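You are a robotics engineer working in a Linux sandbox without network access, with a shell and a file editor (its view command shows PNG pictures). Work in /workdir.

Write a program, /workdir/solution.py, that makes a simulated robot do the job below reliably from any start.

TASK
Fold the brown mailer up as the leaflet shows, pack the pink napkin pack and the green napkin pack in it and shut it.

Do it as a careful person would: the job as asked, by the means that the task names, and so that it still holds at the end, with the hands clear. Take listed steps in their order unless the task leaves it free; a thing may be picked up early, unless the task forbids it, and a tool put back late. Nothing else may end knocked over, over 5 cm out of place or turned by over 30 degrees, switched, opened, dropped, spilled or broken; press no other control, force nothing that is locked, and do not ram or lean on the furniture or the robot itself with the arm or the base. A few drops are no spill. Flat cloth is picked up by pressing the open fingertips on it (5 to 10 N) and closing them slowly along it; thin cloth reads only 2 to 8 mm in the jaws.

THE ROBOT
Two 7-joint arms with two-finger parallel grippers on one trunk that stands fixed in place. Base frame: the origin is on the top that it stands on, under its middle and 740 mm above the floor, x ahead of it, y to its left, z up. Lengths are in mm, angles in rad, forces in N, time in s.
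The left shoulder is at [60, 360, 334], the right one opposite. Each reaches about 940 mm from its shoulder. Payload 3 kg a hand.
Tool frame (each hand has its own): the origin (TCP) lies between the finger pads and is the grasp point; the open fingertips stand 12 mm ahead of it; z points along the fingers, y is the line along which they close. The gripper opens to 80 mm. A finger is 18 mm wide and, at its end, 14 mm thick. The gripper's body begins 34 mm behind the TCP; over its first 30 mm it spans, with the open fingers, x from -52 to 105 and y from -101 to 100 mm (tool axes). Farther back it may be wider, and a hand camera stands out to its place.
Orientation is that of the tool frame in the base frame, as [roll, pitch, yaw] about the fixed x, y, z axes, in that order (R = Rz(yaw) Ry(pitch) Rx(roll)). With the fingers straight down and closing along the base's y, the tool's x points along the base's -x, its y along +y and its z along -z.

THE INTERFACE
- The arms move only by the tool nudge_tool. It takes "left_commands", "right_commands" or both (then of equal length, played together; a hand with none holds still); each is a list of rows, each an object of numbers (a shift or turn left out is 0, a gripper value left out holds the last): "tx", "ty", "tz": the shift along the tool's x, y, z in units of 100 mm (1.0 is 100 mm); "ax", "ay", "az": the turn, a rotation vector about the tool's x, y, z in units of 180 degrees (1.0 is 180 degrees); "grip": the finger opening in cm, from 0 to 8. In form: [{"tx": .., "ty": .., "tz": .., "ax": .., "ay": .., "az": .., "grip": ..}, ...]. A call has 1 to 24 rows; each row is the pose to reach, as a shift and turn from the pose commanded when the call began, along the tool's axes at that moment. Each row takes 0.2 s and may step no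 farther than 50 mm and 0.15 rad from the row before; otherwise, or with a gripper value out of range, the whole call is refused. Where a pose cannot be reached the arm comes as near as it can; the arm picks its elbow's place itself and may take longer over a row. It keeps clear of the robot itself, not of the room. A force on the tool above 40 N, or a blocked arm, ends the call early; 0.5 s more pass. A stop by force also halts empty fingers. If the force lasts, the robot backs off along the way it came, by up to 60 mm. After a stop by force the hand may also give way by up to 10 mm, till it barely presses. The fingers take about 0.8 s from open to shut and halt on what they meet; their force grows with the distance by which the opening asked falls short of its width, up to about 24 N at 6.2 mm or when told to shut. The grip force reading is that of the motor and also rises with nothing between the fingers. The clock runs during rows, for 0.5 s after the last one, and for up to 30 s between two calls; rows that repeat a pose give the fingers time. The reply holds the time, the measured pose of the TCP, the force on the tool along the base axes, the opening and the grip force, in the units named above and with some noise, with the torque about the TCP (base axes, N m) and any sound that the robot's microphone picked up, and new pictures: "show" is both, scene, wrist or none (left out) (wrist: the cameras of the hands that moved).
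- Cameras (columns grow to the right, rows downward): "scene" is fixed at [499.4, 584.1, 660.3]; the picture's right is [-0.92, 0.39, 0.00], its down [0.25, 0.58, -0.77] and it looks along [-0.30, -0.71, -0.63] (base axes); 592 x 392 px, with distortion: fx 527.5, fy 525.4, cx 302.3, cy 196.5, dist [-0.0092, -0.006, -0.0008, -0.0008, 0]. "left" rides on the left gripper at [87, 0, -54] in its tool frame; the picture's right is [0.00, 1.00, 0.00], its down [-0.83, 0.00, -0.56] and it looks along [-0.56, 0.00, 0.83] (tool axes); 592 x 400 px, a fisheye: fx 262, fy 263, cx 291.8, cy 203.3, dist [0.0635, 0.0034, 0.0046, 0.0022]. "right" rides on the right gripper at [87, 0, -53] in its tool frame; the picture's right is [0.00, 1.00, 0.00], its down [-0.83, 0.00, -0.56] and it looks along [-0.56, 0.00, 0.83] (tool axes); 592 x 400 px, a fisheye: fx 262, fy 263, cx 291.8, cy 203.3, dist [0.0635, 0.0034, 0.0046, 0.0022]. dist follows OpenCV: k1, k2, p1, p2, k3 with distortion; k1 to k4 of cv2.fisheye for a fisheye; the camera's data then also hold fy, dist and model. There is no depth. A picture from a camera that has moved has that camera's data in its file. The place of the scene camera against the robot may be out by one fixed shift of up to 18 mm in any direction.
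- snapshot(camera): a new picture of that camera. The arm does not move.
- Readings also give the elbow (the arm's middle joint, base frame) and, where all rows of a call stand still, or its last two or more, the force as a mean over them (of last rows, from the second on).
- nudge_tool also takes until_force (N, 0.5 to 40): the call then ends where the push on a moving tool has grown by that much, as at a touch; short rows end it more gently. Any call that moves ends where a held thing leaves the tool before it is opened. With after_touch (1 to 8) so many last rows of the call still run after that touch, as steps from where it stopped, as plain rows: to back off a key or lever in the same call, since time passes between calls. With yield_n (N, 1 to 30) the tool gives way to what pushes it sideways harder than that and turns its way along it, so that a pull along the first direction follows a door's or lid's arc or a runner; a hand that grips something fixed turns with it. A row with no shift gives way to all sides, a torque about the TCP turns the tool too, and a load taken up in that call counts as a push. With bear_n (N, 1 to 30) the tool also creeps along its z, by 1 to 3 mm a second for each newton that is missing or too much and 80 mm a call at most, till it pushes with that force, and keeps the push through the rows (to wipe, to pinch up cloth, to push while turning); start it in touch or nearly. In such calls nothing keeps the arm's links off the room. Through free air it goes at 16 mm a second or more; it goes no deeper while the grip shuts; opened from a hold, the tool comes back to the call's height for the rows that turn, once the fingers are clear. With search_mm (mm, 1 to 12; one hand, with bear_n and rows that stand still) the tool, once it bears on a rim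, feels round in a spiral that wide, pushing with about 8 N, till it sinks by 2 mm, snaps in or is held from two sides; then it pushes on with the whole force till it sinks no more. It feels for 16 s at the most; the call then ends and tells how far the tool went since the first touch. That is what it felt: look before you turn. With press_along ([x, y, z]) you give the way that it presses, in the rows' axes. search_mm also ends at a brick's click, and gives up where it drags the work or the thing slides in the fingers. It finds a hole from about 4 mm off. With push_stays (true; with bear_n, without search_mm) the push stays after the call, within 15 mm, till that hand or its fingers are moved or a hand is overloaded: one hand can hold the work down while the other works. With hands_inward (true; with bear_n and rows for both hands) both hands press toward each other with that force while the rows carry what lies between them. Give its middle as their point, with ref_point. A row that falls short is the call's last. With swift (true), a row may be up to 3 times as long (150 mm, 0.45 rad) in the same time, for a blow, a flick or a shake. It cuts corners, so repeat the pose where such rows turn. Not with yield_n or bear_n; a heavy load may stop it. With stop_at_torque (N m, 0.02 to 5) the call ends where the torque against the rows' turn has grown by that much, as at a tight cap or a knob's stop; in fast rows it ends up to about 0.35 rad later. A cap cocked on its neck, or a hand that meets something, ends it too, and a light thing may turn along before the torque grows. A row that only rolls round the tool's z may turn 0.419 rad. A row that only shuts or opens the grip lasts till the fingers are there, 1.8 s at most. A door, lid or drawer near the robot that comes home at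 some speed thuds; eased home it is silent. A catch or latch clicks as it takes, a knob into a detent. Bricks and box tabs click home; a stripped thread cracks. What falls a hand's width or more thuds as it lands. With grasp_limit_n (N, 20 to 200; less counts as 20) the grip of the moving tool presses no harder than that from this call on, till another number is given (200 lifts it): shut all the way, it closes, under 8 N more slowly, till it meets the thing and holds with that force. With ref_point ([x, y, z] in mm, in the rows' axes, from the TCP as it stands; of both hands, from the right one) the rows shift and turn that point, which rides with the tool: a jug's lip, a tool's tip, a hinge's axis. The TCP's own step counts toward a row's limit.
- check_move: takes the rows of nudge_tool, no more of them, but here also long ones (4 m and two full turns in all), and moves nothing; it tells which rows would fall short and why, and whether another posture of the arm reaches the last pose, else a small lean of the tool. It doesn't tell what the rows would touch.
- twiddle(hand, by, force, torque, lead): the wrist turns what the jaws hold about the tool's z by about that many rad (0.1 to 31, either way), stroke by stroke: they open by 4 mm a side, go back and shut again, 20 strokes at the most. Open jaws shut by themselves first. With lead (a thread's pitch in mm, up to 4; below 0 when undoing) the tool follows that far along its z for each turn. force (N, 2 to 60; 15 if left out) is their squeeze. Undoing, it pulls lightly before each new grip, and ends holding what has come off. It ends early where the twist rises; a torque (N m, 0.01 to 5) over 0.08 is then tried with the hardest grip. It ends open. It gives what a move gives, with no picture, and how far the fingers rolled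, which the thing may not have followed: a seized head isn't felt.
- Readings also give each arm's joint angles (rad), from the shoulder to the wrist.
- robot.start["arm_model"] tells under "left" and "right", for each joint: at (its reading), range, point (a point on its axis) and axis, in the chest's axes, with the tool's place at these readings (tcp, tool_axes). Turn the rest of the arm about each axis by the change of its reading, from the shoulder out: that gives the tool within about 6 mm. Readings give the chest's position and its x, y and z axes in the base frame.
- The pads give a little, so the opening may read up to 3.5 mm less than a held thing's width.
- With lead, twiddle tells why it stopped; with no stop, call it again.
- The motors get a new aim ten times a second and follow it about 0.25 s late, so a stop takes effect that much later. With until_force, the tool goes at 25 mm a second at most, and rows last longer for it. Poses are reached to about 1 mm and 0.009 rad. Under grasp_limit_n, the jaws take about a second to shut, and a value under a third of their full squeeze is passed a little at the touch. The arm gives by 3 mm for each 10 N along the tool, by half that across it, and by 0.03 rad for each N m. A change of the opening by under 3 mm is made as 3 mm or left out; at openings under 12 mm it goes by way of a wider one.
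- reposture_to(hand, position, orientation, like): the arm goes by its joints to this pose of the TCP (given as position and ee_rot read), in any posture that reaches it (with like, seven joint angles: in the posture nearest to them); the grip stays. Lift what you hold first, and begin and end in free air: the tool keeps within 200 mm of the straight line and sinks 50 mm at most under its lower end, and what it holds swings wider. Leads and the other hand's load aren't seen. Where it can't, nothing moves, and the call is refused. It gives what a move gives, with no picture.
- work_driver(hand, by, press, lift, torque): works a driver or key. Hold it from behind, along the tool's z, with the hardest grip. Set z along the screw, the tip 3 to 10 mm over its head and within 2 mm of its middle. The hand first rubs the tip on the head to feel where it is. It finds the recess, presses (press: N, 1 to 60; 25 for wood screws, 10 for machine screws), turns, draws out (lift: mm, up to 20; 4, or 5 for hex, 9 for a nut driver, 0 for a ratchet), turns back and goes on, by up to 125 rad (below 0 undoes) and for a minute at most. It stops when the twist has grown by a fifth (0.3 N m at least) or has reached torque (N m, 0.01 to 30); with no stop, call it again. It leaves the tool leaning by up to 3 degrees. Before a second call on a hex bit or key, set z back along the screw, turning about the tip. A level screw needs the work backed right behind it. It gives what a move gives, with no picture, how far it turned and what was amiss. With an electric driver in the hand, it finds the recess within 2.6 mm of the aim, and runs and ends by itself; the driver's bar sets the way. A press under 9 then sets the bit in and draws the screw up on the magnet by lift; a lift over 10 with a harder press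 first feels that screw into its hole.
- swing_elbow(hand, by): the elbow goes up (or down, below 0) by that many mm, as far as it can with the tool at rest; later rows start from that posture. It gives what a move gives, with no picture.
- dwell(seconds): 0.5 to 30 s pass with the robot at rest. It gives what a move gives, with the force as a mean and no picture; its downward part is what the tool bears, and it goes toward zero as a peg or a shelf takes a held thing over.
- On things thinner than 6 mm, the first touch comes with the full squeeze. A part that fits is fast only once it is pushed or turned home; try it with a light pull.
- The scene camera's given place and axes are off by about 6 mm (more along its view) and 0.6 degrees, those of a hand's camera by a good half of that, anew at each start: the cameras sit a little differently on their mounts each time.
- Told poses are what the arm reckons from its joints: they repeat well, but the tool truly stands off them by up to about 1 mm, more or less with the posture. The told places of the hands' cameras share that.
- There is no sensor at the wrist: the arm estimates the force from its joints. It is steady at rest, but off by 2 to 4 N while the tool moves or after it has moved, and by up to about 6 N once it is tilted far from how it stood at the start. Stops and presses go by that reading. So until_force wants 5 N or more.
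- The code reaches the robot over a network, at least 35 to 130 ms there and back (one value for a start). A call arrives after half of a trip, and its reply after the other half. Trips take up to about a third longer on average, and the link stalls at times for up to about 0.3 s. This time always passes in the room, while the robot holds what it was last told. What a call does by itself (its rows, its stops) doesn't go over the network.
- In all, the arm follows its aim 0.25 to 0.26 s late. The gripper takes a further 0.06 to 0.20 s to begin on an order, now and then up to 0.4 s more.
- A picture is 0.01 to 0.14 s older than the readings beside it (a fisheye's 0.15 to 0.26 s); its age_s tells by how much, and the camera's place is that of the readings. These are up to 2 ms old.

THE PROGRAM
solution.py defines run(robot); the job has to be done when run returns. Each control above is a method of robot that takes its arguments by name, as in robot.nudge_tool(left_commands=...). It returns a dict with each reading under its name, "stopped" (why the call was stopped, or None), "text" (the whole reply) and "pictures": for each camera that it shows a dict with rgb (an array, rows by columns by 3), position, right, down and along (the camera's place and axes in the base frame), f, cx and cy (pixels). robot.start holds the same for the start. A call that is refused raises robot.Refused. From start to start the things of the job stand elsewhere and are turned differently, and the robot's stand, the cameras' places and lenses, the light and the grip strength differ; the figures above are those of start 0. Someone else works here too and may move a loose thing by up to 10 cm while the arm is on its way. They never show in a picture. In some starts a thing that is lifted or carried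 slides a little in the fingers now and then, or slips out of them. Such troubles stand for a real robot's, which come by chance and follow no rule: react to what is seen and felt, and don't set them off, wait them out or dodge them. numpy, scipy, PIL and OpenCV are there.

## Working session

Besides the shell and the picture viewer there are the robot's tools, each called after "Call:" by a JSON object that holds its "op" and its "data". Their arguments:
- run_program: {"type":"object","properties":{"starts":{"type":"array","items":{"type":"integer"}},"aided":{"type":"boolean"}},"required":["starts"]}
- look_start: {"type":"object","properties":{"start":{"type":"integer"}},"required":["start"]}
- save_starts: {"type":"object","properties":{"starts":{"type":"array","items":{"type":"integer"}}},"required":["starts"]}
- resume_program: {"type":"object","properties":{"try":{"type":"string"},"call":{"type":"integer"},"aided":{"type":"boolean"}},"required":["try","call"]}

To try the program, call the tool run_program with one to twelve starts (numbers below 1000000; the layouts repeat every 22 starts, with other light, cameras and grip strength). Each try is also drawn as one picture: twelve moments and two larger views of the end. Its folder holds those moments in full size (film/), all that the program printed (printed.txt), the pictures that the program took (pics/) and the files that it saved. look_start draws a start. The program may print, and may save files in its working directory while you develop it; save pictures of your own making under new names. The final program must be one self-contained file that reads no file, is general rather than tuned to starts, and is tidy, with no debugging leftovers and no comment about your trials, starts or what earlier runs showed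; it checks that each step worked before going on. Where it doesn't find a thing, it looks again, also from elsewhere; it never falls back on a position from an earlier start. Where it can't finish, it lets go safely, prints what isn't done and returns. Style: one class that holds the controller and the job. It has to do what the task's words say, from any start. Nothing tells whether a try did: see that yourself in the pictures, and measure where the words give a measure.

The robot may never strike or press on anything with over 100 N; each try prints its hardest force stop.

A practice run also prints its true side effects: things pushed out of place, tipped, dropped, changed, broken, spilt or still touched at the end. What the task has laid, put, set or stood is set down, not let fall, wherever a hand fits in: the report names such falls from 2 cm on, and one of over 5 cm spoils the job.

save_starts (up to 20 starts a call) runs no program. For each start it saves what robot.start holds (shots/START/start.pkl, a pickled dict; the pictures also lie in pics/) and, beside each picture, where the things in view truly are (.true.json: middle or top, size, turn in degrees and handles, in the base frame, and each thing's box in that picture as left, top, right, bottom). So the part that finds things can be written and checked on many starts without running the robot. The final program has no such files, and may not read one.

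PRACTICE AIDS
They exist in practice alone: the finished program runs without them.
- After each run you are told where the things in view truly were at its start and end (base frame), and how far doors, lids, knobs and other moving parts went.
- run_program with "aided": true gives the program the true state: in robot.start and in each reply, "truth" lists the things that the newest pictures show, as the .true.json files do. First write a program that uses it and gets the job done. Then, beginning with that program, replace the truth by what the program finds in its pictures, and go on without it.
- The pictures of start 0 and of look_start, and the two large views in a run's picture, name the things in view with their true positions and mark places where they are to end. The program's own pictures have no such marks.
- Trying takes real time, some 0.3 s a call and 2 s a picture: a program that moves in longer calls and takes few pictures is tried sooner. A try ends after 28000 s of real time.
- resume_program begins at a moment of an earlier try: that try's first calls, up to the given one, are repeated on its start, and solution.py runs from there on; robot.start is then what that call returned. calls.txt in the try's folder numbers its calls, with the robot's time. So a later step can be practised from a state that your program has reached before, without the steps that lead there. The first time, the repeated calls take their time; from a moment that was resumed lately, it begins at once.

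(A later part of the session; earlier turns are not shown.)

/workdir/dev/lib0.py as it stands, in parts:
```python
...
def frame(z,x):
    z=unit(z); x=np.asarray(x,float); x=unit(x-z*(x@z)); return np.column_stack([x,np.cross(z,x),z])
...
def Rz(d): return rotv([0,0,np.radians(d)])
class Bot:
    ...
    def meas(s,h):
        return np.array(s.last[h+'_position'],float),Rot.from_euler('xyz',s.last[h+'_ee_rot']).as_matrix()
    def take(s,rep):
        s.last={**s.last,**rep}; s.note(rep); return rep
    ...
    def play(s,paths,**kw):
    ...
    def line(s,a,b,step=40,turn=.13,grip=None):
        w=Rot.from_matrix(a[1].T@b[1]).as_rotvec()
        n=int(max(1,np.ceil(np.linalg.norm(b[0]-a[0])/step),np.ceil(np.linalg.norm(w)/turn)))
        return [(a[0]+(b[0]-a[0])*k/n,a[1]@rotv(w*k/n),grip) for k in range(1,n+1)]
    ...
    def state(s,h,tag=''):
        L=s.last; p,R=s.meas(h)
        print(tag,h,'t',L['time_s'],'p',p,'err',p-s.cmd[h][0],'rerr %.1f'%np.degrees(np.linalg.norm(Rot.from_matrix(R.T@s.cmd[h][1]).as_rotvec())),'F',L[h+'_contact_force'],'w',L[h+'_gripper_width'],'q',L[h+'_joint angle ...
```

View /workdir/v/a.png

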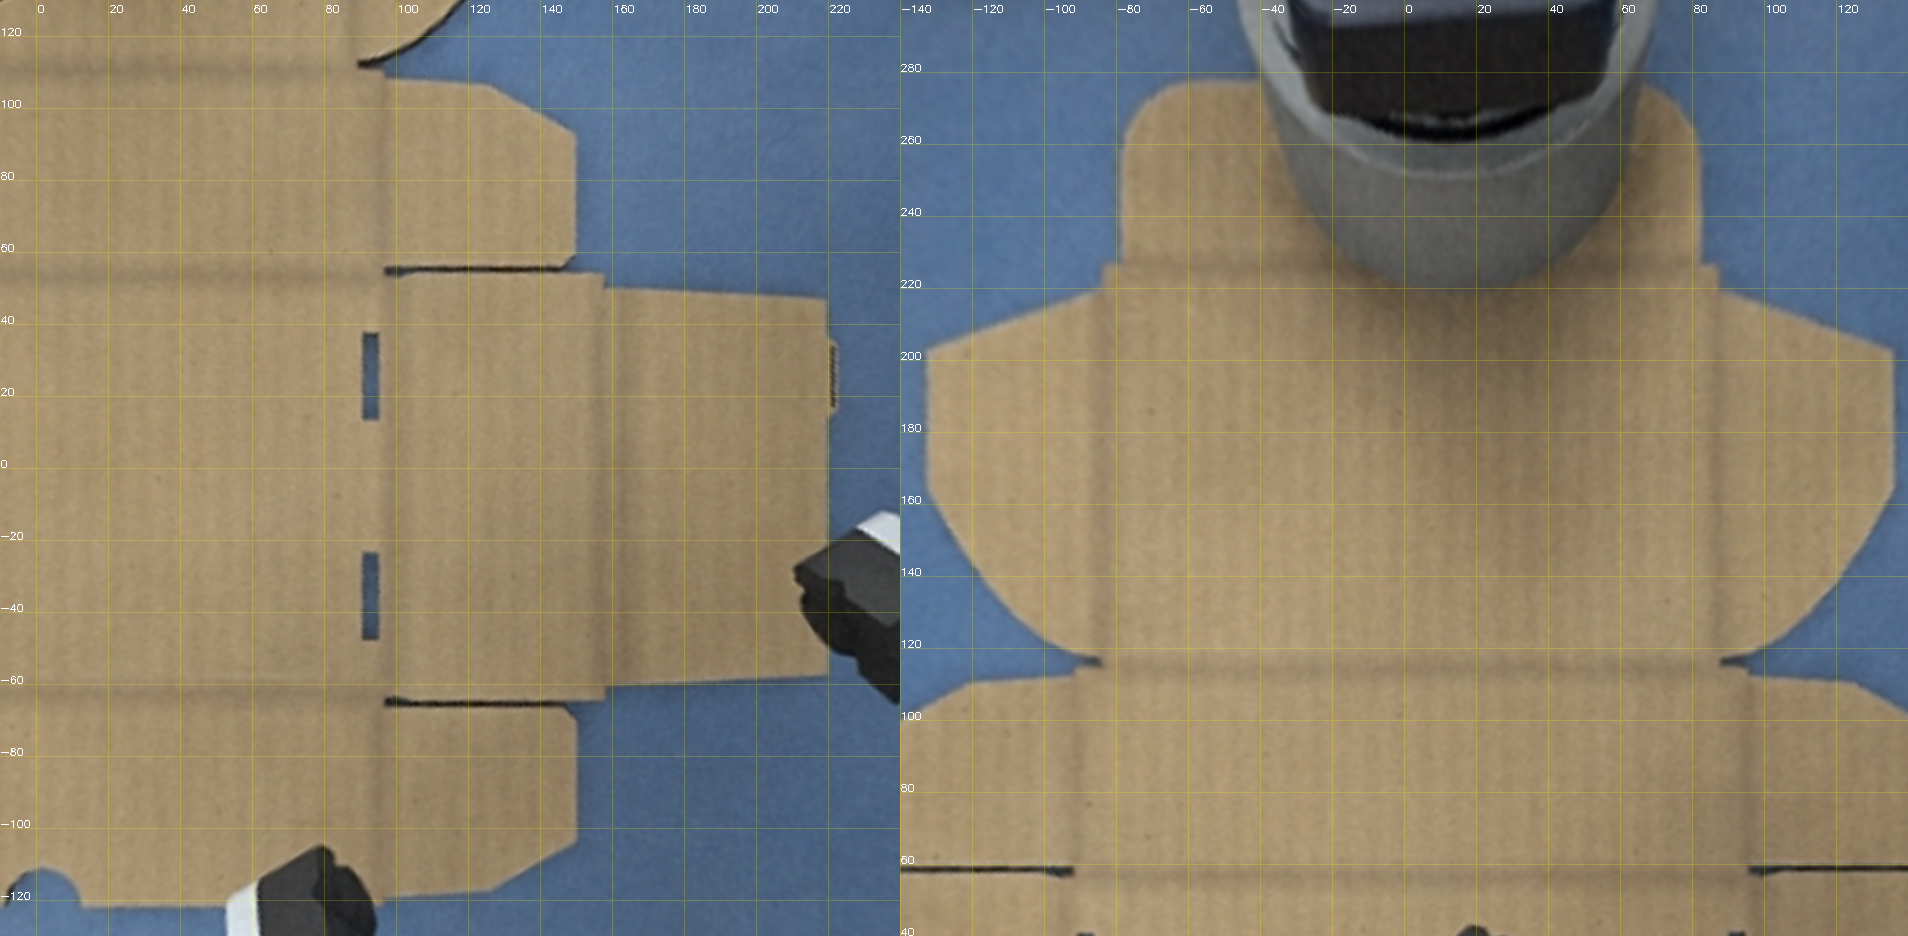

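View /workdir/v/b.png

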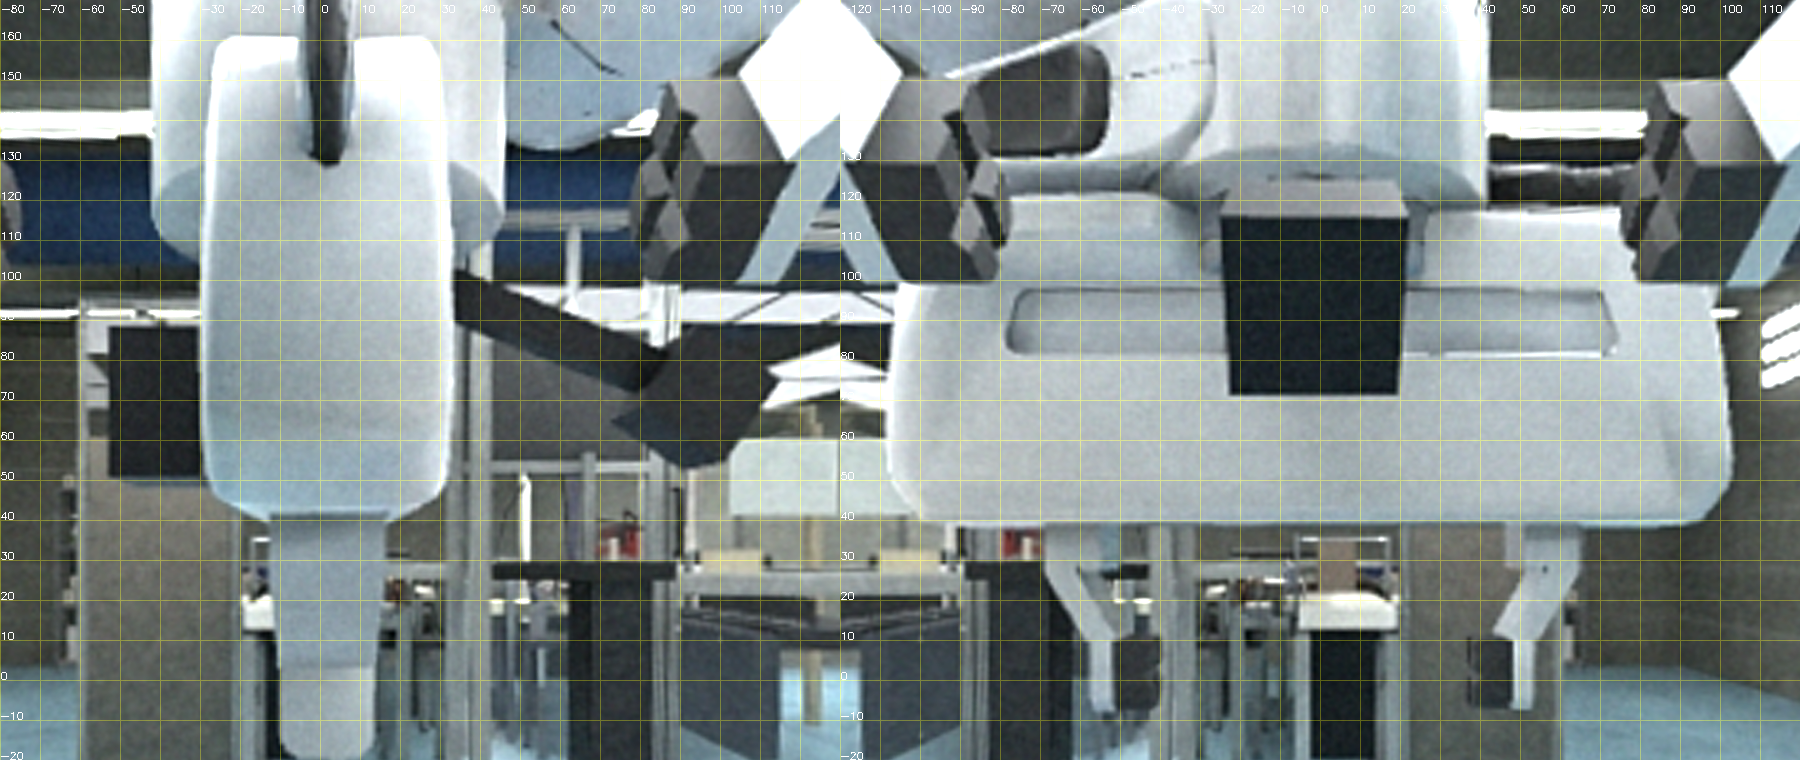

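```bash
cd /workdir/dev && cat >> lib0.py <<'E'
    def setM(s):
        m=s.truth['brown mailer']; s.Mo=np.array([m['centre'][0],m['centre'][1],0.]); s.MR=Rz(m['yaw'])
    def P(s,tip,z=(0,0,-1),x=(0,1,0),g=None):
        R=s.MR@frame(z,x); return (s.Mo+s.MR@np.array(tip,float)-12*R[:,2],R,g)
    def to(s,h,pose,step=40,turn=.13,**kw):
        return s.play({h:s.line(s.cmd[h],pose,step,turn,grip=pose[2] if len(pose)>2 else None)},**kw)
    def path(s,h,poses,step=10,turn=.1,**kw):
        out=[];a=s.cmd[h]
        for q in poses: out+=s.line(a,q,step,turn,grip=q[2]); a=q
        return s.play({h:out},**kw)
    def tip(s,h):
        p,R=s.meas(h); return s.MR.T@(p+12*R[:,2]-s.Mo)
    def rep(s,tag,h=None):
        m=s.truth['brown mailer']; T=[t for t in s.last.get('truth',[]) if 'now' in t]
        ab=lambda n:''.join(w[0] for w in n.split()[2:])+('d' if n.endswith(' lid') else '')
        print(tag,'t%.0f'%s.last['time_s'],'M',s.MR.T@(np.array(m['centre'])-s.Mo),m['yaw'],m['tilt'],' '.join('%s=%.0f'%(ab(t['name']),t['now']) for t in sorted(T,key=lambda t:t['name']) if abs(t['now'])>.4),
              *([ '|',h[0],s.tip(h),'F',s.MR.T@s.last[h+'_contact_force']] if h else []))
        for l in s.last['text'].split('\n'):
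            if 'sound' in l or 'heard' in l: print('   ',l)
E
cat > e3.py <<'E'
def run(robot):
    b=Bot(robot); b.setM(); P=b.P
    L,R='left','right'
    b.play({L:b.line(b.cmd[L],P([195,0,120],(-.4,0,-1),(-1,0,0)),grip=0),R:b.line(b.cmd[R],P([-30,-135,100]),grip=0)},show='both')
    b.state(L); b.state(R)
    b.to(L,P([195,0,15],(-.4,0,-1),(-1,0,0)))
    b.to(L,P([195,0,2],(-.4,0,-1),(-1,0,0)),step=3); b.rep('hold',L)
    b.to(R,P([-30,-135,8]));
    for z in (2,1,0,-1,-2):
        b.to(R,P([-30,-135,z])); b.rep('down',R)
    b.to(R,P([-30,-135,0]),show='both')
    for y in (-129,-127,-126,-125,-124):
        b.to(R,P([-30,y,0])); b.rep('in',R)
    def arc(t,r=56.5,under=0):
        t=np.radians(t); return P([-30,-59-r*np.cos(t)-8.8,r*np.sin(t)-under])
    for t in (5,10,15,20,30):
        b.to(R,arc(t),step=3); b.rep('arc %d'%t,R)
    b.to(R,arc(30),show='both')
    b.to(R,P([-30,-140,30])); b.rep('rel',R)
    b.take(robot.dwell(seconds=3)); b.rep('rel',R)
    b.to(R,P([-30,-140,5])); b.to(R,P([-30,-140,0]));
    b.to(R,P([-30,-124,0]),step=4); b.rep('in',R)
    for t in (10,20,30,40,50,60):
        b.to(R,arc(t,under=t/10),step=3); b.rep('arc %d'%t,R)
    b.to(R,P([-30,-140,40]),show='both'); b.rep('rel',R)
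E
cat lib0.py e3.py > ../solution.py
```

```text
(no output)
```

Call:
{"op": "run_program", "data": {"starts": [18], "aided": true}}

```text
start 18: the program ran to its end; ended at 40 s after 33 calls; force stops 1, the hardest at 40 N; side effects: mailer right inner is still touched; picture: runs/006_start18/film.png
truly, at the start (base frame, mm): brown mailer middle [273.0, -32.0, 2.0], turned 86.0 degrees; pink napkin pack middle [264.0, -484.0, 8.0], turned -18.0 degrees; brown mailer inside top [269.0, -32.0, 3.0], turned 86.0 degrees; green napkin pack middle [283.0, 312.0, 8.0], turned -13.0 degrees; brown mailer right front ear middle [369.0, 82.0, 2.0], turned to -0.0 degrees (shut 90.0, open 0.0); brown mailer front wall middle [361.0, -38.0, 2.0], turned to 0.0 degrees (shut 90.0, open 0.0); brown mailer left front ear middle [352.0, -159.0, 2.0], turned to -0.0 degrees (shut 90.0, open 0.0); brown mailer right wall top middle [285.0, 128.0, 2.0], turned to 0.0 degrees (shut 90.0, open 0.0); brown mailer right inner wall middle [287.0, 161.0, 2.0], turned to 0.0 degrees (shut 90.0, open 0.0); brown mailer right outer wall middle [282.0, 96.0, 2.0], turned to -0.0 degrees (shut 90.0, open 0.0); brown mailer left inner wall middle [260.0, -225.0, 2.0], turned to 0.0 degrees (shut 90.0, open 0.0); brown mailer left wall top middle [262.0, -193.0, 2.0], turned to 0.0 degrees (shut 90.0, open 0.0); brown mailer left outer wall middle [264.0, -160.0, 2.0], turned to -0.0 degrees (shut 90.0, open 0.0)
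truly, at the end (base frame, mm): brown mailer middle [269.0, -32.0, 2.0], turned 85.0 degrees; pink napkin pack middle [264.0, -484.0, 8.0], turned -18.0 degrees; brown mailer inside top [265.0, -31.0, 3.0], turned 85.0 degrees; green napkin pack middle [283.0, 312.0, 8.0], turned -13.0 degrees; brown mailer right inner wall middle [286.0, 161.0, 2.0], turned to 0.2 degrees (shut 90.0, open 0.0); brown mailer right wall top middle [283.0, 129.0, 2.0], turned to -0.2 degrees (shut 90.0, open 0.0); brown mailer right outer wall middle [280.0, 96.0, 2.0], turned to -0.0 degrees (shut 90.0, open 0.0); brown mailer front wall middle [357.0, -39.0, 2.0], turned to 0.7 degrees (shut 90.0, open 0.0); brown mailer right front ear middle [367.0, 81.0, 2.0], turned to -0.0 degrees (shut 90.0, open 0.0); brown mailer right back ear middle [193.0, 97.0, 2.0], turned to -0.0 degrees (shut 90.0, open 0.0); brown mailer left front ear middle [345.0, -160.0, 2.0], turned to -0.0 degrees (shut 90.0, open 0.0); brown mailer left outer wall middle [258.0, -159.0, 2.0], turned to -0.0 degrees (shut 90.0, open 0.0); brown mailer right lid wing middle [103.0, 92.0, 2.0], turned to 0.1 degrees (shut 90.0, open 0.0); brown mailer left wall top middle [255.0, -192.0, 2.0], turned to 0.0 degrees (shut 90.0, open 0.0); brown mailer back wall middle [181.0, -24.0, 2.0], turned to -0.0 degrees (shut 90.0, open 0.0); brown mailer left inner wall middle [252.0, -224.0, 2.0], turned to 0.0 degrees (shut 90.0, open 0.0)
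truly, parts that move: brown mailer right front ear turns from 90 (shut) to 0 (open) degrees: -0 at the start, -0 to -0 on the way, -0 at the end; brown mailer front wall turns from 90 (shut) to 0 (open) degrees: 0 at the start, 0 to 0.7 on the way, 0.7 at the end; brown mailer left front ear turns from 90 (shut) to 0 (open) degrees: -0 at the start, -0 to -0 on the way, -0 at the end; brown mailer right wall top turns from 90 (shut) to 0 (open) degrees: 0 at the start, -0.3 to 0.4 on the way, -0.2 at the end; brown mailer right inner wall turns from 90 (shut) to 0 (open) degrees: 0 at the start, 0 to 0.4 on the way, 0.2 at the end; brown mailer right outer wall turns from 90 (shut) to 0 (open) degrees: -0 at the start, -0.1 to -0 on the way, -0 at the end; brown mailer left inner wall turns from 90 (shut) to 0 (open) degrees: 0 at the start, 0 to 0 on the way, 0 at the end; brown mailer left wall top turns from 90 (shut) to 0 (open) degrees: 0 at the start, 0 to 0 on the way, 0 at the end
 0.6, -1.1] w 0.0 q [0.225, -0.346, 0.576, 3.033, 1.321, 0.48, 1.077]
 right t 3.5 p [405.9 -71.1 112.3] err [0.3 0.2 0.3] rerr 0.2 F [-0.3, -0.4, -0.8] w 0.0 q [0.293, 0.161, 0.38, 2.562, -0.138, 0.436, 0.866]
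hold t6 M [0. 0. 2.] 86.0 0  | l [195.4  -0.5   6.5] F [-0.1  0.8 18.4]
down t8 M [0. 0. 2.] 86.0 0  | r [ -29.5 -134.7    2.6] F [0.  0.8 0.2]
down t9 M [0. 0. 2.] 86.0 0  | r [ -29.7 -134.7    1.5] F [0.7 0.8 0.2]
down t10 M [0. 0. 2.] 86.0 0  | r [ -29.6 -134.8    1. ] F [-1.4  3.5  5. ]
down t11 M [0. 0. 2.] 86.0 0  | r [ -29.7 -134.9    0.8] F [-0.2  2.1  2.9]
down t12 M [0. 0. 2.] 86.0 0  | r [ -29.7 -134.8    0.8] F [-0.8  3.1  5.7]
in t14 M [0. 0. 2.] 86.0 0  | r [ -30.2 -130.     1. ] F [-2.4 -3.6  3.4]
in t14 M [0. 0. 2.] 86.0 0  | r [ -30.1 -127.7    0.8] F [-0.7 -2.1  1.6]
in t15 M [0. 0. 2.] 86.0 0  | r [ -30.  -127.4    0.8] F [-0.8 -2.4  2.2]
in t16 M [0. 0. 2.] 86.0 0  | r [ -30.1 -126.7    0.8] F [-1.3 -5.2  1. ]
in t17 M [-0.1  1.   2. ] 86.0 0  | r [ -30.2 -126.1    0.9] F [-1.9 -6.3  1.8]
arc 5 t18 M [-0.2  3.   4. ] 85.0 1 fw=1 | r [ -30.  -123.7    4.4] F [ 0.5 -2.4 -2.5]
arc 10 t19 M [-0.2  3.   2. ] 85.0 0 fw=1 | r [ -29.3 -123.6   10.1] F [ 0.6  0.1 -1.1]
arc 15 t20 M [-0.2  3.   2. ] 85.0 0 fw=1 | r [ -29.8 -122.1   14.9] F [ 0.9  1.5 -4. ]
arc 20 t21 M [-0.2  3.   2. ] 85.0 0 fw=1 | r [ -29.4 -121.1   19.5] F [ 0.1  0.2 -3.1]
arc 30 t23 M [-0.2  3.   2. ] 85.0 0 fw=1 | r [ -29.8 -116.9   28.8] F [-0.5 -1.1 -1.5]
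rel t24 M [-0.2  3.   2. ] 85.0 0 fw=1 | r [ -30.3 -140.    30.1] F [ 0.1  3.1 -1.2]
rel t28 M [-0.2  3.   2. ] 85.0 0 fw=1 | r [ -30.1 -139.8   30.4] F [-1.6  3.1 -0.4]
STOP stopped in row 1 (right hand): the force on the tool passed its limit at 40 N (the readings are from after the stop); the commanded pose is now the measured one
in t31 M [-0.2  3.   2. ] 85.0 0 fw=1 | r [ -30.3 -124.7    0.7] F [-1.2 -3.2  2.4]
arc 10 t32 M [-0.3  4.   2. ] 85.0 0 fw=1 | r [ -30.5 -122.9    8.9] F [ 1.7 -0.4 -2.6]
arc 20 t34 M [-0.3  4.   2. ] 85.0 0 fw=1 | r [ -30.4 -120.8   17.1] F [-2.1 -0.2 -1.7]
arc 30 t35 M [-0.3  4.   2. ] 85.0 0 fw=1 | r [ -30.7 -116.5   25.3] F [-0.1  0.4 -0.5]
arc 40 t36 M [-0.3  4.   2. ] 85.0 0 fw=1 | r [ -30.1 -111.    32.5] F [ 0.  -0.6 -1.5]
arc 50 t38 M [-0.3  4.   2. ] 85.0 0 fw=1 | r [ -30.7 -104.3   38.3] F [-0.1 -0.5 -2.3]
arc 60 t39 M [-0.3  4.   2. ] 85.0 0 fw=1 | r [-31.  -95.6  42.8] F [ 0.5 -0.8 -2.2]
rel t40 M [-0.3  4.   2. ] 85.0 0 fw=1 | r [ -30.6 -140.4   40.1] F [ 1.   1.8 -1.5]
```

```bash
cd /workdir/runs/006_start18; ls -la --time-style=full-iso . pics | head -40; python3 -c "
import cv2, numpy as np, glob
fs=sorted(glob.glob('pics/*.png'))[3:]
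print(fs)
ims=[cv2.resize(cv2.imread(f),(592,400)) for f in fs]
while len(ims)%3: ims.append(ims[0]*0)
cv2.imwrite('/workdir/v/a.png',np.vstack([np.hstack(ims[i:i+3]) for i in range(0,len(ims),3)]))
"
```

```text
.:
total 1256
drwxr-xr-x 4 agent agent    4096 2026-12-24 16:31:45.300124529 +0000 .
drwxr-xr-x 6 agent agent    4096 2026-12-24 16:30:09.632121033 +0000 ..
-rw-r--r-- 1 agent agent     673 1970-01-01 00:00:00.000000000 +0000 calls.txt
drwxr-xr-x 2 agent agent    4096 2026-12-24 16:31:45.288124529 +0000 film
-rw-r--r-- 1 agent agent 1250307 1970-01-01 00:00:00.000000000 +0000 film.png
drwxr-xr-x 2 agent agent    4096 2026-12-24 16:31:21.863434066 +0000 pics
-rw-r--r-- 1 agent agent    2568 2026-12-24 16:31:21.884123674 +0000 printed.txt
-rw-r--r-- 1 agent agent    5041 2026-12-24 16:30:09.640420151 +0000 solution.py

pics:
total 3960
drwxr-xr-x 2 agent agent   4096 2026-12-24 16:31:21.863434066 +0000 .
drwxr-xr-x 4 agent agent   4096 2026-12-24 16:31:45.300124529 +0000 ..
-rw-r--r-- 1 agent agent    268 1970-01-01 00:00:00.000000000 +0000 000_left.json
-rw-r--r-- 1 agent agent 331640 1970-01-01 00:00:00.000000000 +0000 000_left.png
-rw-r--r-- 1 agent agent    269 1970-01-01 00:00:00.000000000 +0000 000_right.json
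-rw-r--r-- 1 agent agent 352668 1970-01-01 00:00:00.000000000 +0000 000_right.png
-rw-r--r-- 1 agent agent    275 1970-01-01 00:00:00.000000000 +0000 000_scene.json
-rw-r--r-- 1 agent agent 310572 1970-01-01 00:00:00.000000000 +0000 000_scene.png
-rw-r--r-- 1 agent agent    271 1970-01-01 00:00:00.000000000 +0000 001_left.json
-rw-r--r-- 1 agent agent 337139 1970-01-01 00:00:00.000000000 +0000 001_left.png
-rw-r--r-- 1 agent agent    271 1970-01-01 00:00:00.000000000 +0000 001_right.json
-rw-r--r-- 1 agent agent 352226 1970-01-01 00:00:00.000000000 +0000 001_right.png
-rw-r--r-- 1 agent agent    275 1970-01-01 00:00:00.000000000 +0000 001_scene.json
-rw-r--r-- 1 agent agent 313038 1970-01-01 00:00:00.000000000 +0000 001_scene.png
-rw-r--r-- 1 agent agent    269 1970-01-01 00:00:00.000000000 +0000 011_right.json
-rw-r--r-- 1 agent agent 348758 1970-01-01 00:00:00.000000000 +0000 011_right.png
-rw-r--r-- 1 agent agent    275 1970-01-01 00:00:00.000000000 +0000 011_scene.json
-rw-r--r-- 1 agent agent 308282 1970-01-01 00:00:00.000000000 +0000 011_scene.png
-rw-r--r-- 1 agent agent    269 1970-01-01 00:00:00.000000000 +0000 023_right.json
-rw-r--r-- 1 agent agent 352054 1970-01-01 00:00:00.000000000 +0000 023_right.png
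-rw-r--r-- 1 agent agent    275 1970-01-01 00:00:00.000000000 +0000 023_scene.json
-rw-r--r-- 1 agent agent 308774 1970-01-01 00:00:00.000000000 +0000 023_scene.png
-rw-r--r-- 1 agent agent    271 1970-01-01 00:00:00.000000000 +0000 037_right.json
-rw-r--r-- 1 agent agent 348682 1970-01-01 00:00:00.000000000 +0000 037_right.png
-rw-r--r-- 1 agent agent    275 1970-01-01 00:00:00.000000000 +0000 037_scene.json
-rw-r--r-- 1 agent agent 309218 1970-01-01 00:00:00.000000000 +0000 037_scene.png
['pics/001_left.png', 'pics/001_right.png', 'pics/001_scene.png', 'pics/011_right.png', 'pics/011_scene.png', 'pics/023_right.png', 'pics/023_scene.png', 'pics/037_right.png', 'pics/037_scene.png']
```

View /workdir/v/a.png

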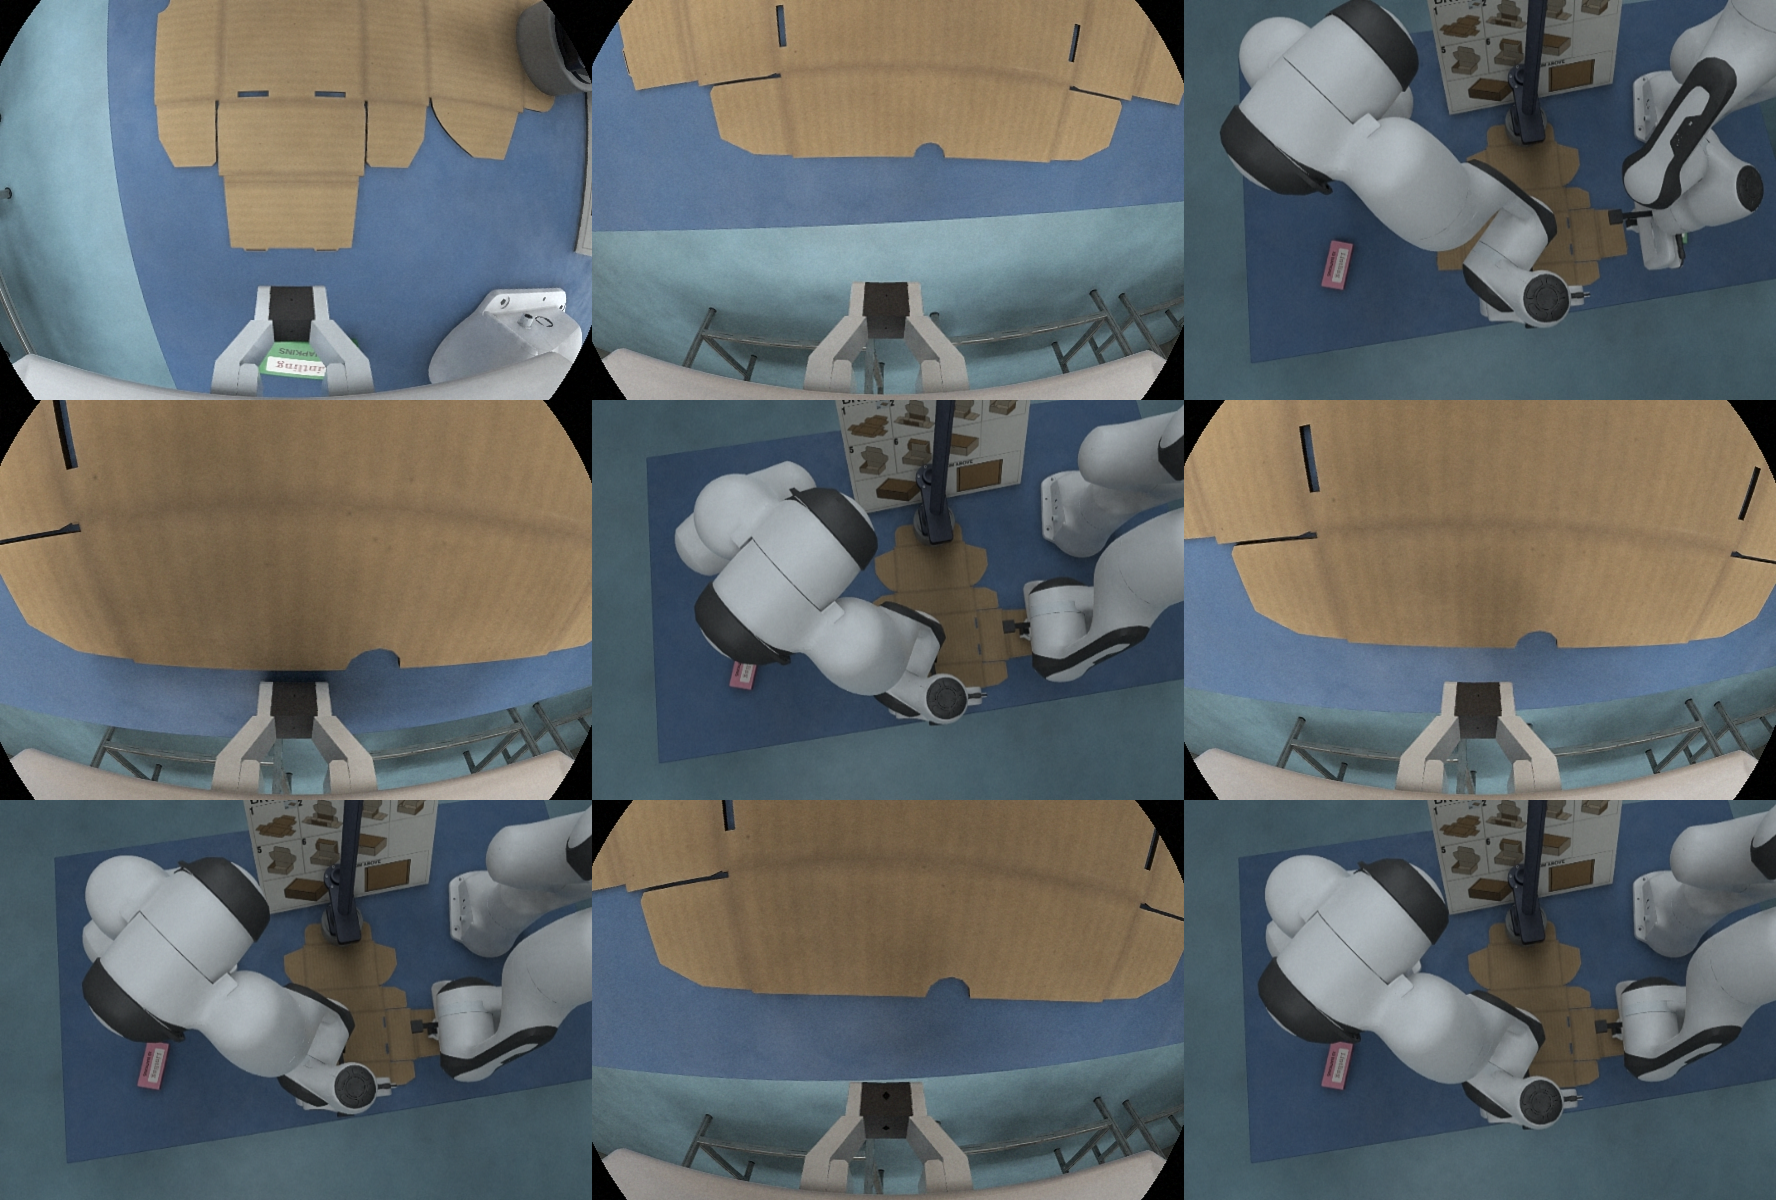

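```bash
cd /workdir/dev && cat > e4.py <<'E'
def run(robot):
    b=Bot(robot); b.setM(); P=b.P
    L,R='left','right'
    RX=(0,-1,0)
    b.to(R,P([-30,-200,150],x=RX,g=0)); b.state(R)
    b.to(L,P([30,15,100]),show='both'); b.state(L)
    b.to(L,P([30,15,12]),step=20)
    b.to(L,P([30,15,-3]),step=3); b.rep('hold',L); b.state(L)
    b.to(R,P([-30,-135,10],x=RX),step=20);
    b.to(R,P([-30,-135,0],x=RX),step=2); b.state(R)
    for y in (-129,-127,-126,-125,-124):
        b.to(R,P([-30,y,0],x=RX)); b.rep('in',R)
    def arc(t,r=56,under=0,lean=0):
        t=np.radians(t); l=np.radians(lean)
        z=np.array([0,np.sin(l),-np.cos(l)]); n=np.array([0,np.cos(l),np.sin(l)])
        return P(np.array([-30,-59-r*np.cos(t),r*np.sin(t)])-8.8*n+z*under,z,RX)
    for t in (5,10,15,20,25,30,35,40):
        b.to(R,arc(t),step=2); b.rep('arc %d'%t,R)
    b.to(R,arc(40),show='both')
    b.to(R,P([-30,-140,40],x=RX),step=10); b.rep('rel',R)
    b.take(robot.dwell(seconds=3)); b.rep('rel',R)
    b.to(R,P([-30,-135,10],x=RX),step=10); b.to(R,P([-30,-135,1],x=RX),step=3)
    b.to(R,P([-30,-124,1],x=RX),step=3); b.rep('in',R)
    for t in (20,30,40,50,60):
        b.to(R,arc(t,under=t/5,lean=t/3),step=4); b.rep('arc %d'%t,R)
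    b.to(R,arc(20,r=70,under=5,lean=20),step=10); b.rep('rel',R)
    for top in (75,90,100,110):
        b.path(R,[arc(t,r=56,under=15,lean=30) for t in range(40,top+1,5)]); b.rep('arc %d'%top,R)
        b.path(R,[arc(t,r=58,under=15,lean=30) for t in range(top,35,-10)]); b.rep('rel',R)
    b.to(R,arc(40,r=58,under=15,lean=30),show='both')
    b.take(robot.dwell(seconds=10)); b.rep('rel',R)
E
cat lib0.py e4.py > ../solution.py; cat > mont.py <<'E'
import cv2, numpy as np, glob, sys
run=sorted(glob.glob('/workdir/runs/*'))[-1] if len(sys.argv)<2 or sys.argv[1]=='-' else glob.glob('/workdir/runs/'+sys.argv[1]+'*')[0]
pat=sys.argv[2] if len(sys.argv)>2 else '*'
fs=sorted(glob.glob(run+'/pics/*'+pat+'*.png'))
fs=[f for f in fs if '/000_' not in f]
if len(sys.argv)>3: fs=eval('fs['+sys.argv[3]+']')
ims=[]
for f in fs:
    im=cv2.resize(cv2.imread(f),(592,400)); cv2.putText(im,f.split('/')[-1][:-4],(5,20),0,.6,(0,255,255),2); ims.append(im)
n=3 if len(ims)>4 else 2
while len(ims)%n: ims.append(ims[0]*0)
cv2.imwrite('/workdir/v/a.png',np.vstack([np.hstack(ims[i:i+n]) for i in range(0,len(ims),n)])); print(run,len(fs))
E
```

```text
(no output)
```

Call:
{"op": "run_program", "data": {"starts": [18], "aided": true}}

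```text
start 18: the program ran to its end; ended at 86 s after 41 calls; force stops 6, the hardest at 50 N; side effects: none; picture: runs/007_start18/film.png
truly, at the start (base frame, mm): brown mailer middle [273.0, -32.0, 2.0], turned 86.0 degrees; pink napkin pack middle [264.0, -484.0, 8.0], turned -18.0 degrees; brown mailer inside top [269.0, -32.0, 3.0], turned 86.0 degrees; green napkin pack middle [283.0, 312.0, 8.0], turned -13.0 degrees; brown mailer right front ear middle [369.0, 82.0, 2.0], turned to -0.0 degrees (shut 90.0, open 0.0); brown mailer front wall middle [361.0, -38.0, 2.0], turned to 0.0 degrees (shut 90.0, open 0.0); brown mailer left front ear middle [352.0, -159.0, 2.0], turned to -0.0 degrees (shut 90.0, open 0.0); brown mailer right wall top middle [285.0, 128.0, 2.0], turned to 0.0 degrees (shut 90.0, open 0.0); brown mailer right inner wall middle [287.0, 161.0, 2.0], turned to 0.0 degrees (shut 90.0, open 0.0); brown mailer right outer wall middle [282.0, 96.0, 2.0], turned to -0.0 degrees (shut 90.0, open 0.0); brown mailer left inner wall middle [260.0, -225.0, 2.0], turned to 0.0 degrees (shut 90.0, open 0.0); brown mailer left wall top middle [262.0, -193.0, 2.0], turned to 0.0 degrees (shut 90.0, open 0.0); brown mailer left outer wall middle [264.0, -160.0, 2.0], turned to -0.0 degrees (shut 90.0, open 0.0)
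truly, at the end (base frame, mm): brown mailer middle [269.0, -32.0, 2.0], turned 86.0 degrees; pink napkin pack middle [264.0, -484.0, 8.0], turned -18.0 degrees; brown mailer inside top [265.0, -32.0, 3.0], turned 86.0 degrees; green napkin pack middle [283.0, 312.0, 8.0], turned -13.0 degrees; brown mailer front wall middle [357.0, -39.0, 2.0], turned to -0.0 degrees (shut 90.0, open 0.0); brown mailer left front ear middle [347.0, -159.0, 2.0], turned to 0.0 degrees (shut 90.0, open 0.0); brown mailer left outer wall middle [259.0, -160.0, 2.0], turned to -0.0 degrees (shut 90.0, open 0.0); brown mailer right front ear middle [365.0, 82.0, 2.0], turned to 0.0 degrees (shut 90.0, open 0.0); brown mailer left wall top middle [257.0, -192.0, 2.0], turned to -0.0 degrees (shut 90.0, open 0.0); brown mailer right outer wall middle [279.0, 96.0, 2.0], turned to 0.0 degrees (shut 90.0, open 0.0); brown mailer left inner wall middle [255.0, -225.0, 2.0], turned to -0.0 degrees (shut 90.0, open 0.0); brown mailer back wall middle [181.0, -25.0, 2.0], turned to 0.0 degrees (shut 90.0, open 0.0); brown mailer left back ear middle [173.0, -146.0, 2.0], turned to 0.0 degrees (shut 90.0, open 0.0); brown mailer right wall top middle [281.0, 128.0, 2.0], turned to -0.0 degrees (shut 90.0, open 0.0); brown mailer right inner wall middle [284.0, 161.0, 2.0], turned to -0.0 degrees (shut 90.0, open 0.0); brown mailer right back ear middle [191.0, 95.0, 2.0], turned to 0.0 degrees (shut 90.0, open 0.0)
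truly, parts that move: brown mailer right front ear turns from 90 (shut) to 0 (open) degrees: -0 at the start, -0 to -0 on the way, 0 at the end; brown mailer front wall turns from 90 (shut) to 0 (open) degrees: 0 at the start, 0 to 0 on the way, -0 at the end; brown mailer left front ear turns from 90 (shut) to 0 (open) degrees: -0 at the start, -0 to -0 on the way, 0 at the end; brown mailer right wall top turns from 90 (shut) to 0 (open) degrees: 0 at the start, 0 to 0 on the way, -0 at the end; brown mailer right inner wall turns from 90 (shut) to 0 (open) degrees: 0 at the start, 0 to 0 on the way, -0 at the end; brown mailer right outer wall turns from 90 (shut) to 0 (open) degrees: -0 at the start, -0 to -0 on the way, 0 at the end; brown mailer left inner wall turns from 90 (shut) to 0 (open) degrees: 0 at the start, 0 to 0 on the way, -0 at the end; brown mailer left wall top turns from 90 (shut) to 0 (open) degrees: 0 at the start, 0 to 0 on the way, -0 at the end
r [ -29.7 -127.3    1. ] F [-0.5 -1.7  1.3]
in t22 M [-0.1  1.   2. ] 86.0 0  | r [ -29.5 -125.5    1.1] F [-1.7 -3.1  2.3]
in t23 M [-0.1  2.   2. ] 86.0 0  | r [ -29.7 -124.7    1. ] F [-1.8 -3.9  3.6]
arc 5 t24 M [-0.3  4.   2. ] 86.0 0  | r [ -30.4 -123.1    4.2] F [ 1.3  0.7 -1.8]
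arc 10 t25 M [-0.3  4.   2. ] 86.0 0  | r [ -30.1 -123.     9.4] F [-0.7  2.  -2.5]
arc 15 t26 M [-0.3  4.   2. ] 86.0 0  | r [ -30.4 -122.3   14.7] F [-2.3  0.  -0.7]
arc 20 t28 M [-0.3  4.   2. ] 86.0 0  | r [ -29.7 -120.2   18.8] F [ 0.   0.8 -2.3]
arc 25 t29 M [-0.3  4.   2. ] 86.0 0  | r [ -29.7 -118.5   23.6] F [-1.1  0.  -2.6]
arc 30 t30 M [-0.3  4.   2. ] 86.0 0  | r [ -29.7 -116.7   28. ] F [-1.   0.3 -3.2]
arc 35 t31 M [-0.3  4.   2. ] 86.0 0  | r [ -30.1 -113.6   32.3] F [0.6 0.5 0.4]
arc 40 t33 M [-0.3  4.   2. ] 86.0 0  | r [ -30.1 -111.    35.9] F [ 1.2 -0.5 -1.5]
rel t35 M [-0.3  4.   2. ] 86.0 0  | r [ -29.8 -139.9   40.2] F [ 1.3  0.1 -1. ]
rel t38 M [-0.3  4.   2. ] 86.0 0  | r [ -30.  -139.9   40.1] F [ 1.2  0.1 -1.2]
STOP stopped in row 3 (right hand): the force on the tool passed its limit at 40 N (the readings are from after the stop); the commanded pose is now the measured one
in t43 M [-0.3  4.   2. ] 86.0 0  | r [ -29.9 -124.1    1.2] F [ 1.6 -0.8  0.1]
arc 20 t44 M [-0.3  4.   2. ] 86.0 0  | r [ -30.2 -120.    14.1] F [-0.2 -0.4 -1. ]
arc 30 t45 M [-0.3  4.   2. ] 86.0 0  | r [ -29.5 -114.8   20.8] F [-2.  -0.4 -1.9]
arc 40 t46 M [-0.3  4.   2. ] 86.0 0  | r [ -29.5 -108.3   26.5] F [ 0.5  2.2 -2.6]
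arc 50 t48 M [-0.3  4.   2. ] 86.0 0  | r [ -29.7 -100.5   31.1] F [ 0.3  1.4 -0.3]
arc 60 t49 M [-0.3  4.   2. ] 86.0 0  | r [-29.7 -91.7  34.2] F [-1.   1.   0.5]
rel t50 M [-0.3  4.   2. ] 86.0 0  | r [ -30.4 -131.1   16.4] F [ 0.8  2.3 -0.2]
arc 75 t53 M [-0.3  4.   2. ] 86.0 0  | r [-30.1 -73.9  36.5] F [-1.   0.7 -0.9]
rel t55 M [-0.3  4.   2. ] 86.0 0  | r [-30.2 -99.8  23.4] F [0.8 3.2 0.2]
arc 90 t58 M [-0.3  4.   2. ] 86.0 0  | r [-30.1 -59.3  38.5] F [-0.3 -2.3  0.6]
rel t61 M [-0.3  4.   2. ] 86.0 0  | r [ -29.6 -103.8   19.7] F [0.7 0.9 1.3]
arc 100 t64 M [-0.3  4.   2. ] 86.0 0  | r [-30.1 -49.2  37.1] F [ 0.7 -0.8  1.1]
rel t67 M [-0.3  4.   2. ] 86.0 0  | r [ -30.  -103.3   19.6] F [-0.4  1.7  2. ]
arc 110 t71 M [-0.3  4.   2. ] 86.0 0  | r [-29.7 -40.5  35.4] F [ 1.  -2.1  1.1]
rel t75 M [-0.3  4.   2. ] 86.0 0  | r [ -29.9 -103.2   19.8] F [-1.6  1.8  1.1]
rel t86 M [-0.3  4.   2. ] 86.0 0  | r [ -30.  -103.2   19.7] F [-1.7  1.8  1.2]
```

```bash
cd /workdir/dev; head -20 ../runs/007_start18/printed.txt; python3 mont.py
```

```text
 right t 5.4 p [469.9 -76.2 162.1] err [-0.5 -0.3  0.1] rerr 0.1 F [-1.6, -0.9, -2.0] w 0.0 q [0.351, 0.136, 0.251, 2.4, -0.059, 0.613, -2.426]
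STOP stopped in row 5 (left hand): the force on the tool passed its limit at 50 N (the readings are from after the stop) (hand on the other arm); the commanded pose is now the measured one
 left t 6.9 p [495.1  89.2 237.3] err [0. 0. 0.] rerr 0.0 F [1.4, 0.3, -0.1] w 80.1 q [0.38, 0.014, 0.162, 2.323, 0.08, 0.789, 0.564]
STOP stopped in row 4 (left hand): the force on the tool passed its limit at 50 N (the readings are from after the stop) (hand on the other arm); the commanded pose is now the measured one
STOP stopped in row 21 (right hand): the force on the tool passed its limit at 40 N (the readings are from after the stop) (hand on the other arm); the commanded pose is now the measured one
hold t13 M [0. 0. 2.] 86.0 0  | l [ 115.9 -165.7  178.8] F [ 1.2 -1.1 -0.4]
 left t 13.2 p [446.5  74.4 190.6] err [0. 0. 0.] rerr 0.0 F [1.2, 1.1, -0.4] w 80.1 q [0.408, -0.005, 0.208, 2.517, 0.321, 0.546, 0.501]
STOP stopped in row 8 (right hand): the force on the tool passed its limit at 40 N (the readings are from after the stop); the commanded pose is now the measured one
STOP stopped in row 11 (right hand): the force on the tool passed its limit at 40 N (the readings are from after the stop); the commanded pose is now the measured one
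 right t 18.4 p [405.8 -71.7  12.9] err [0. 0. 0.] rerr 0.0 F [-0.1, -1.4, -0.6] w 0.0 q [0.412, 0.466, 0.199, 2.492, -0.44, 0.209, -2.054]
in t19 M [0. 0. 2.] 86.0 0  | r [ -30.2 -129.5    1.1] F [-2.  -4.1  1.7]
in t20 M [0. 0. 2.] 86.0 0  | r [ -30.  -127.9    1. ] F [ 0.2 -1.4 -1.8]
in t21 M [0. 0. 2.] 86.0 0  | r [ -29.7 -127.3    1. ] F [-0.5 -1.7  1.3]
in t22 M [-0.1  1.   2. ] 86.0 0  | r [ -29.5 -125.5    1.1] F [-1.7 -3.1  2.3]
in t23 M [-0.1  2.   2. ] 86.0 0  | r [ -29.7 -124.7    1. ] F [-1.8 -3.9  3.6]
arc 5 t24 M [-0.3  4.   2. ] 86.0 0  | r [ -30.4 -123.1    4.2] F [ 1.3  0.7 -1.8]
arc 10 t25 M [-0.3  4.   2. ] 86.0 0  | r [ -30.1 -123.     9.4] F [-0.7  2.  -2.5]
arc 15 t26 M [-0.3  4.   2. ] 86.0 0  | r [ -30.4 -122.3   14.7] F [-2.3  0.  -0.7]
arc 20 t28 M [-0.3  4.   2. ] 86.0 0  | r [ -29.7 -120.2   18.8] F [ 0.   0.8 -2.3]
arc 25 t29 M [-0.3  4.   2. ] 86.0 0  | r [ -29.7 -118.5   23.6] F [-1.1  0.  -2.6]
/workdir/runs/007_start18 6
```

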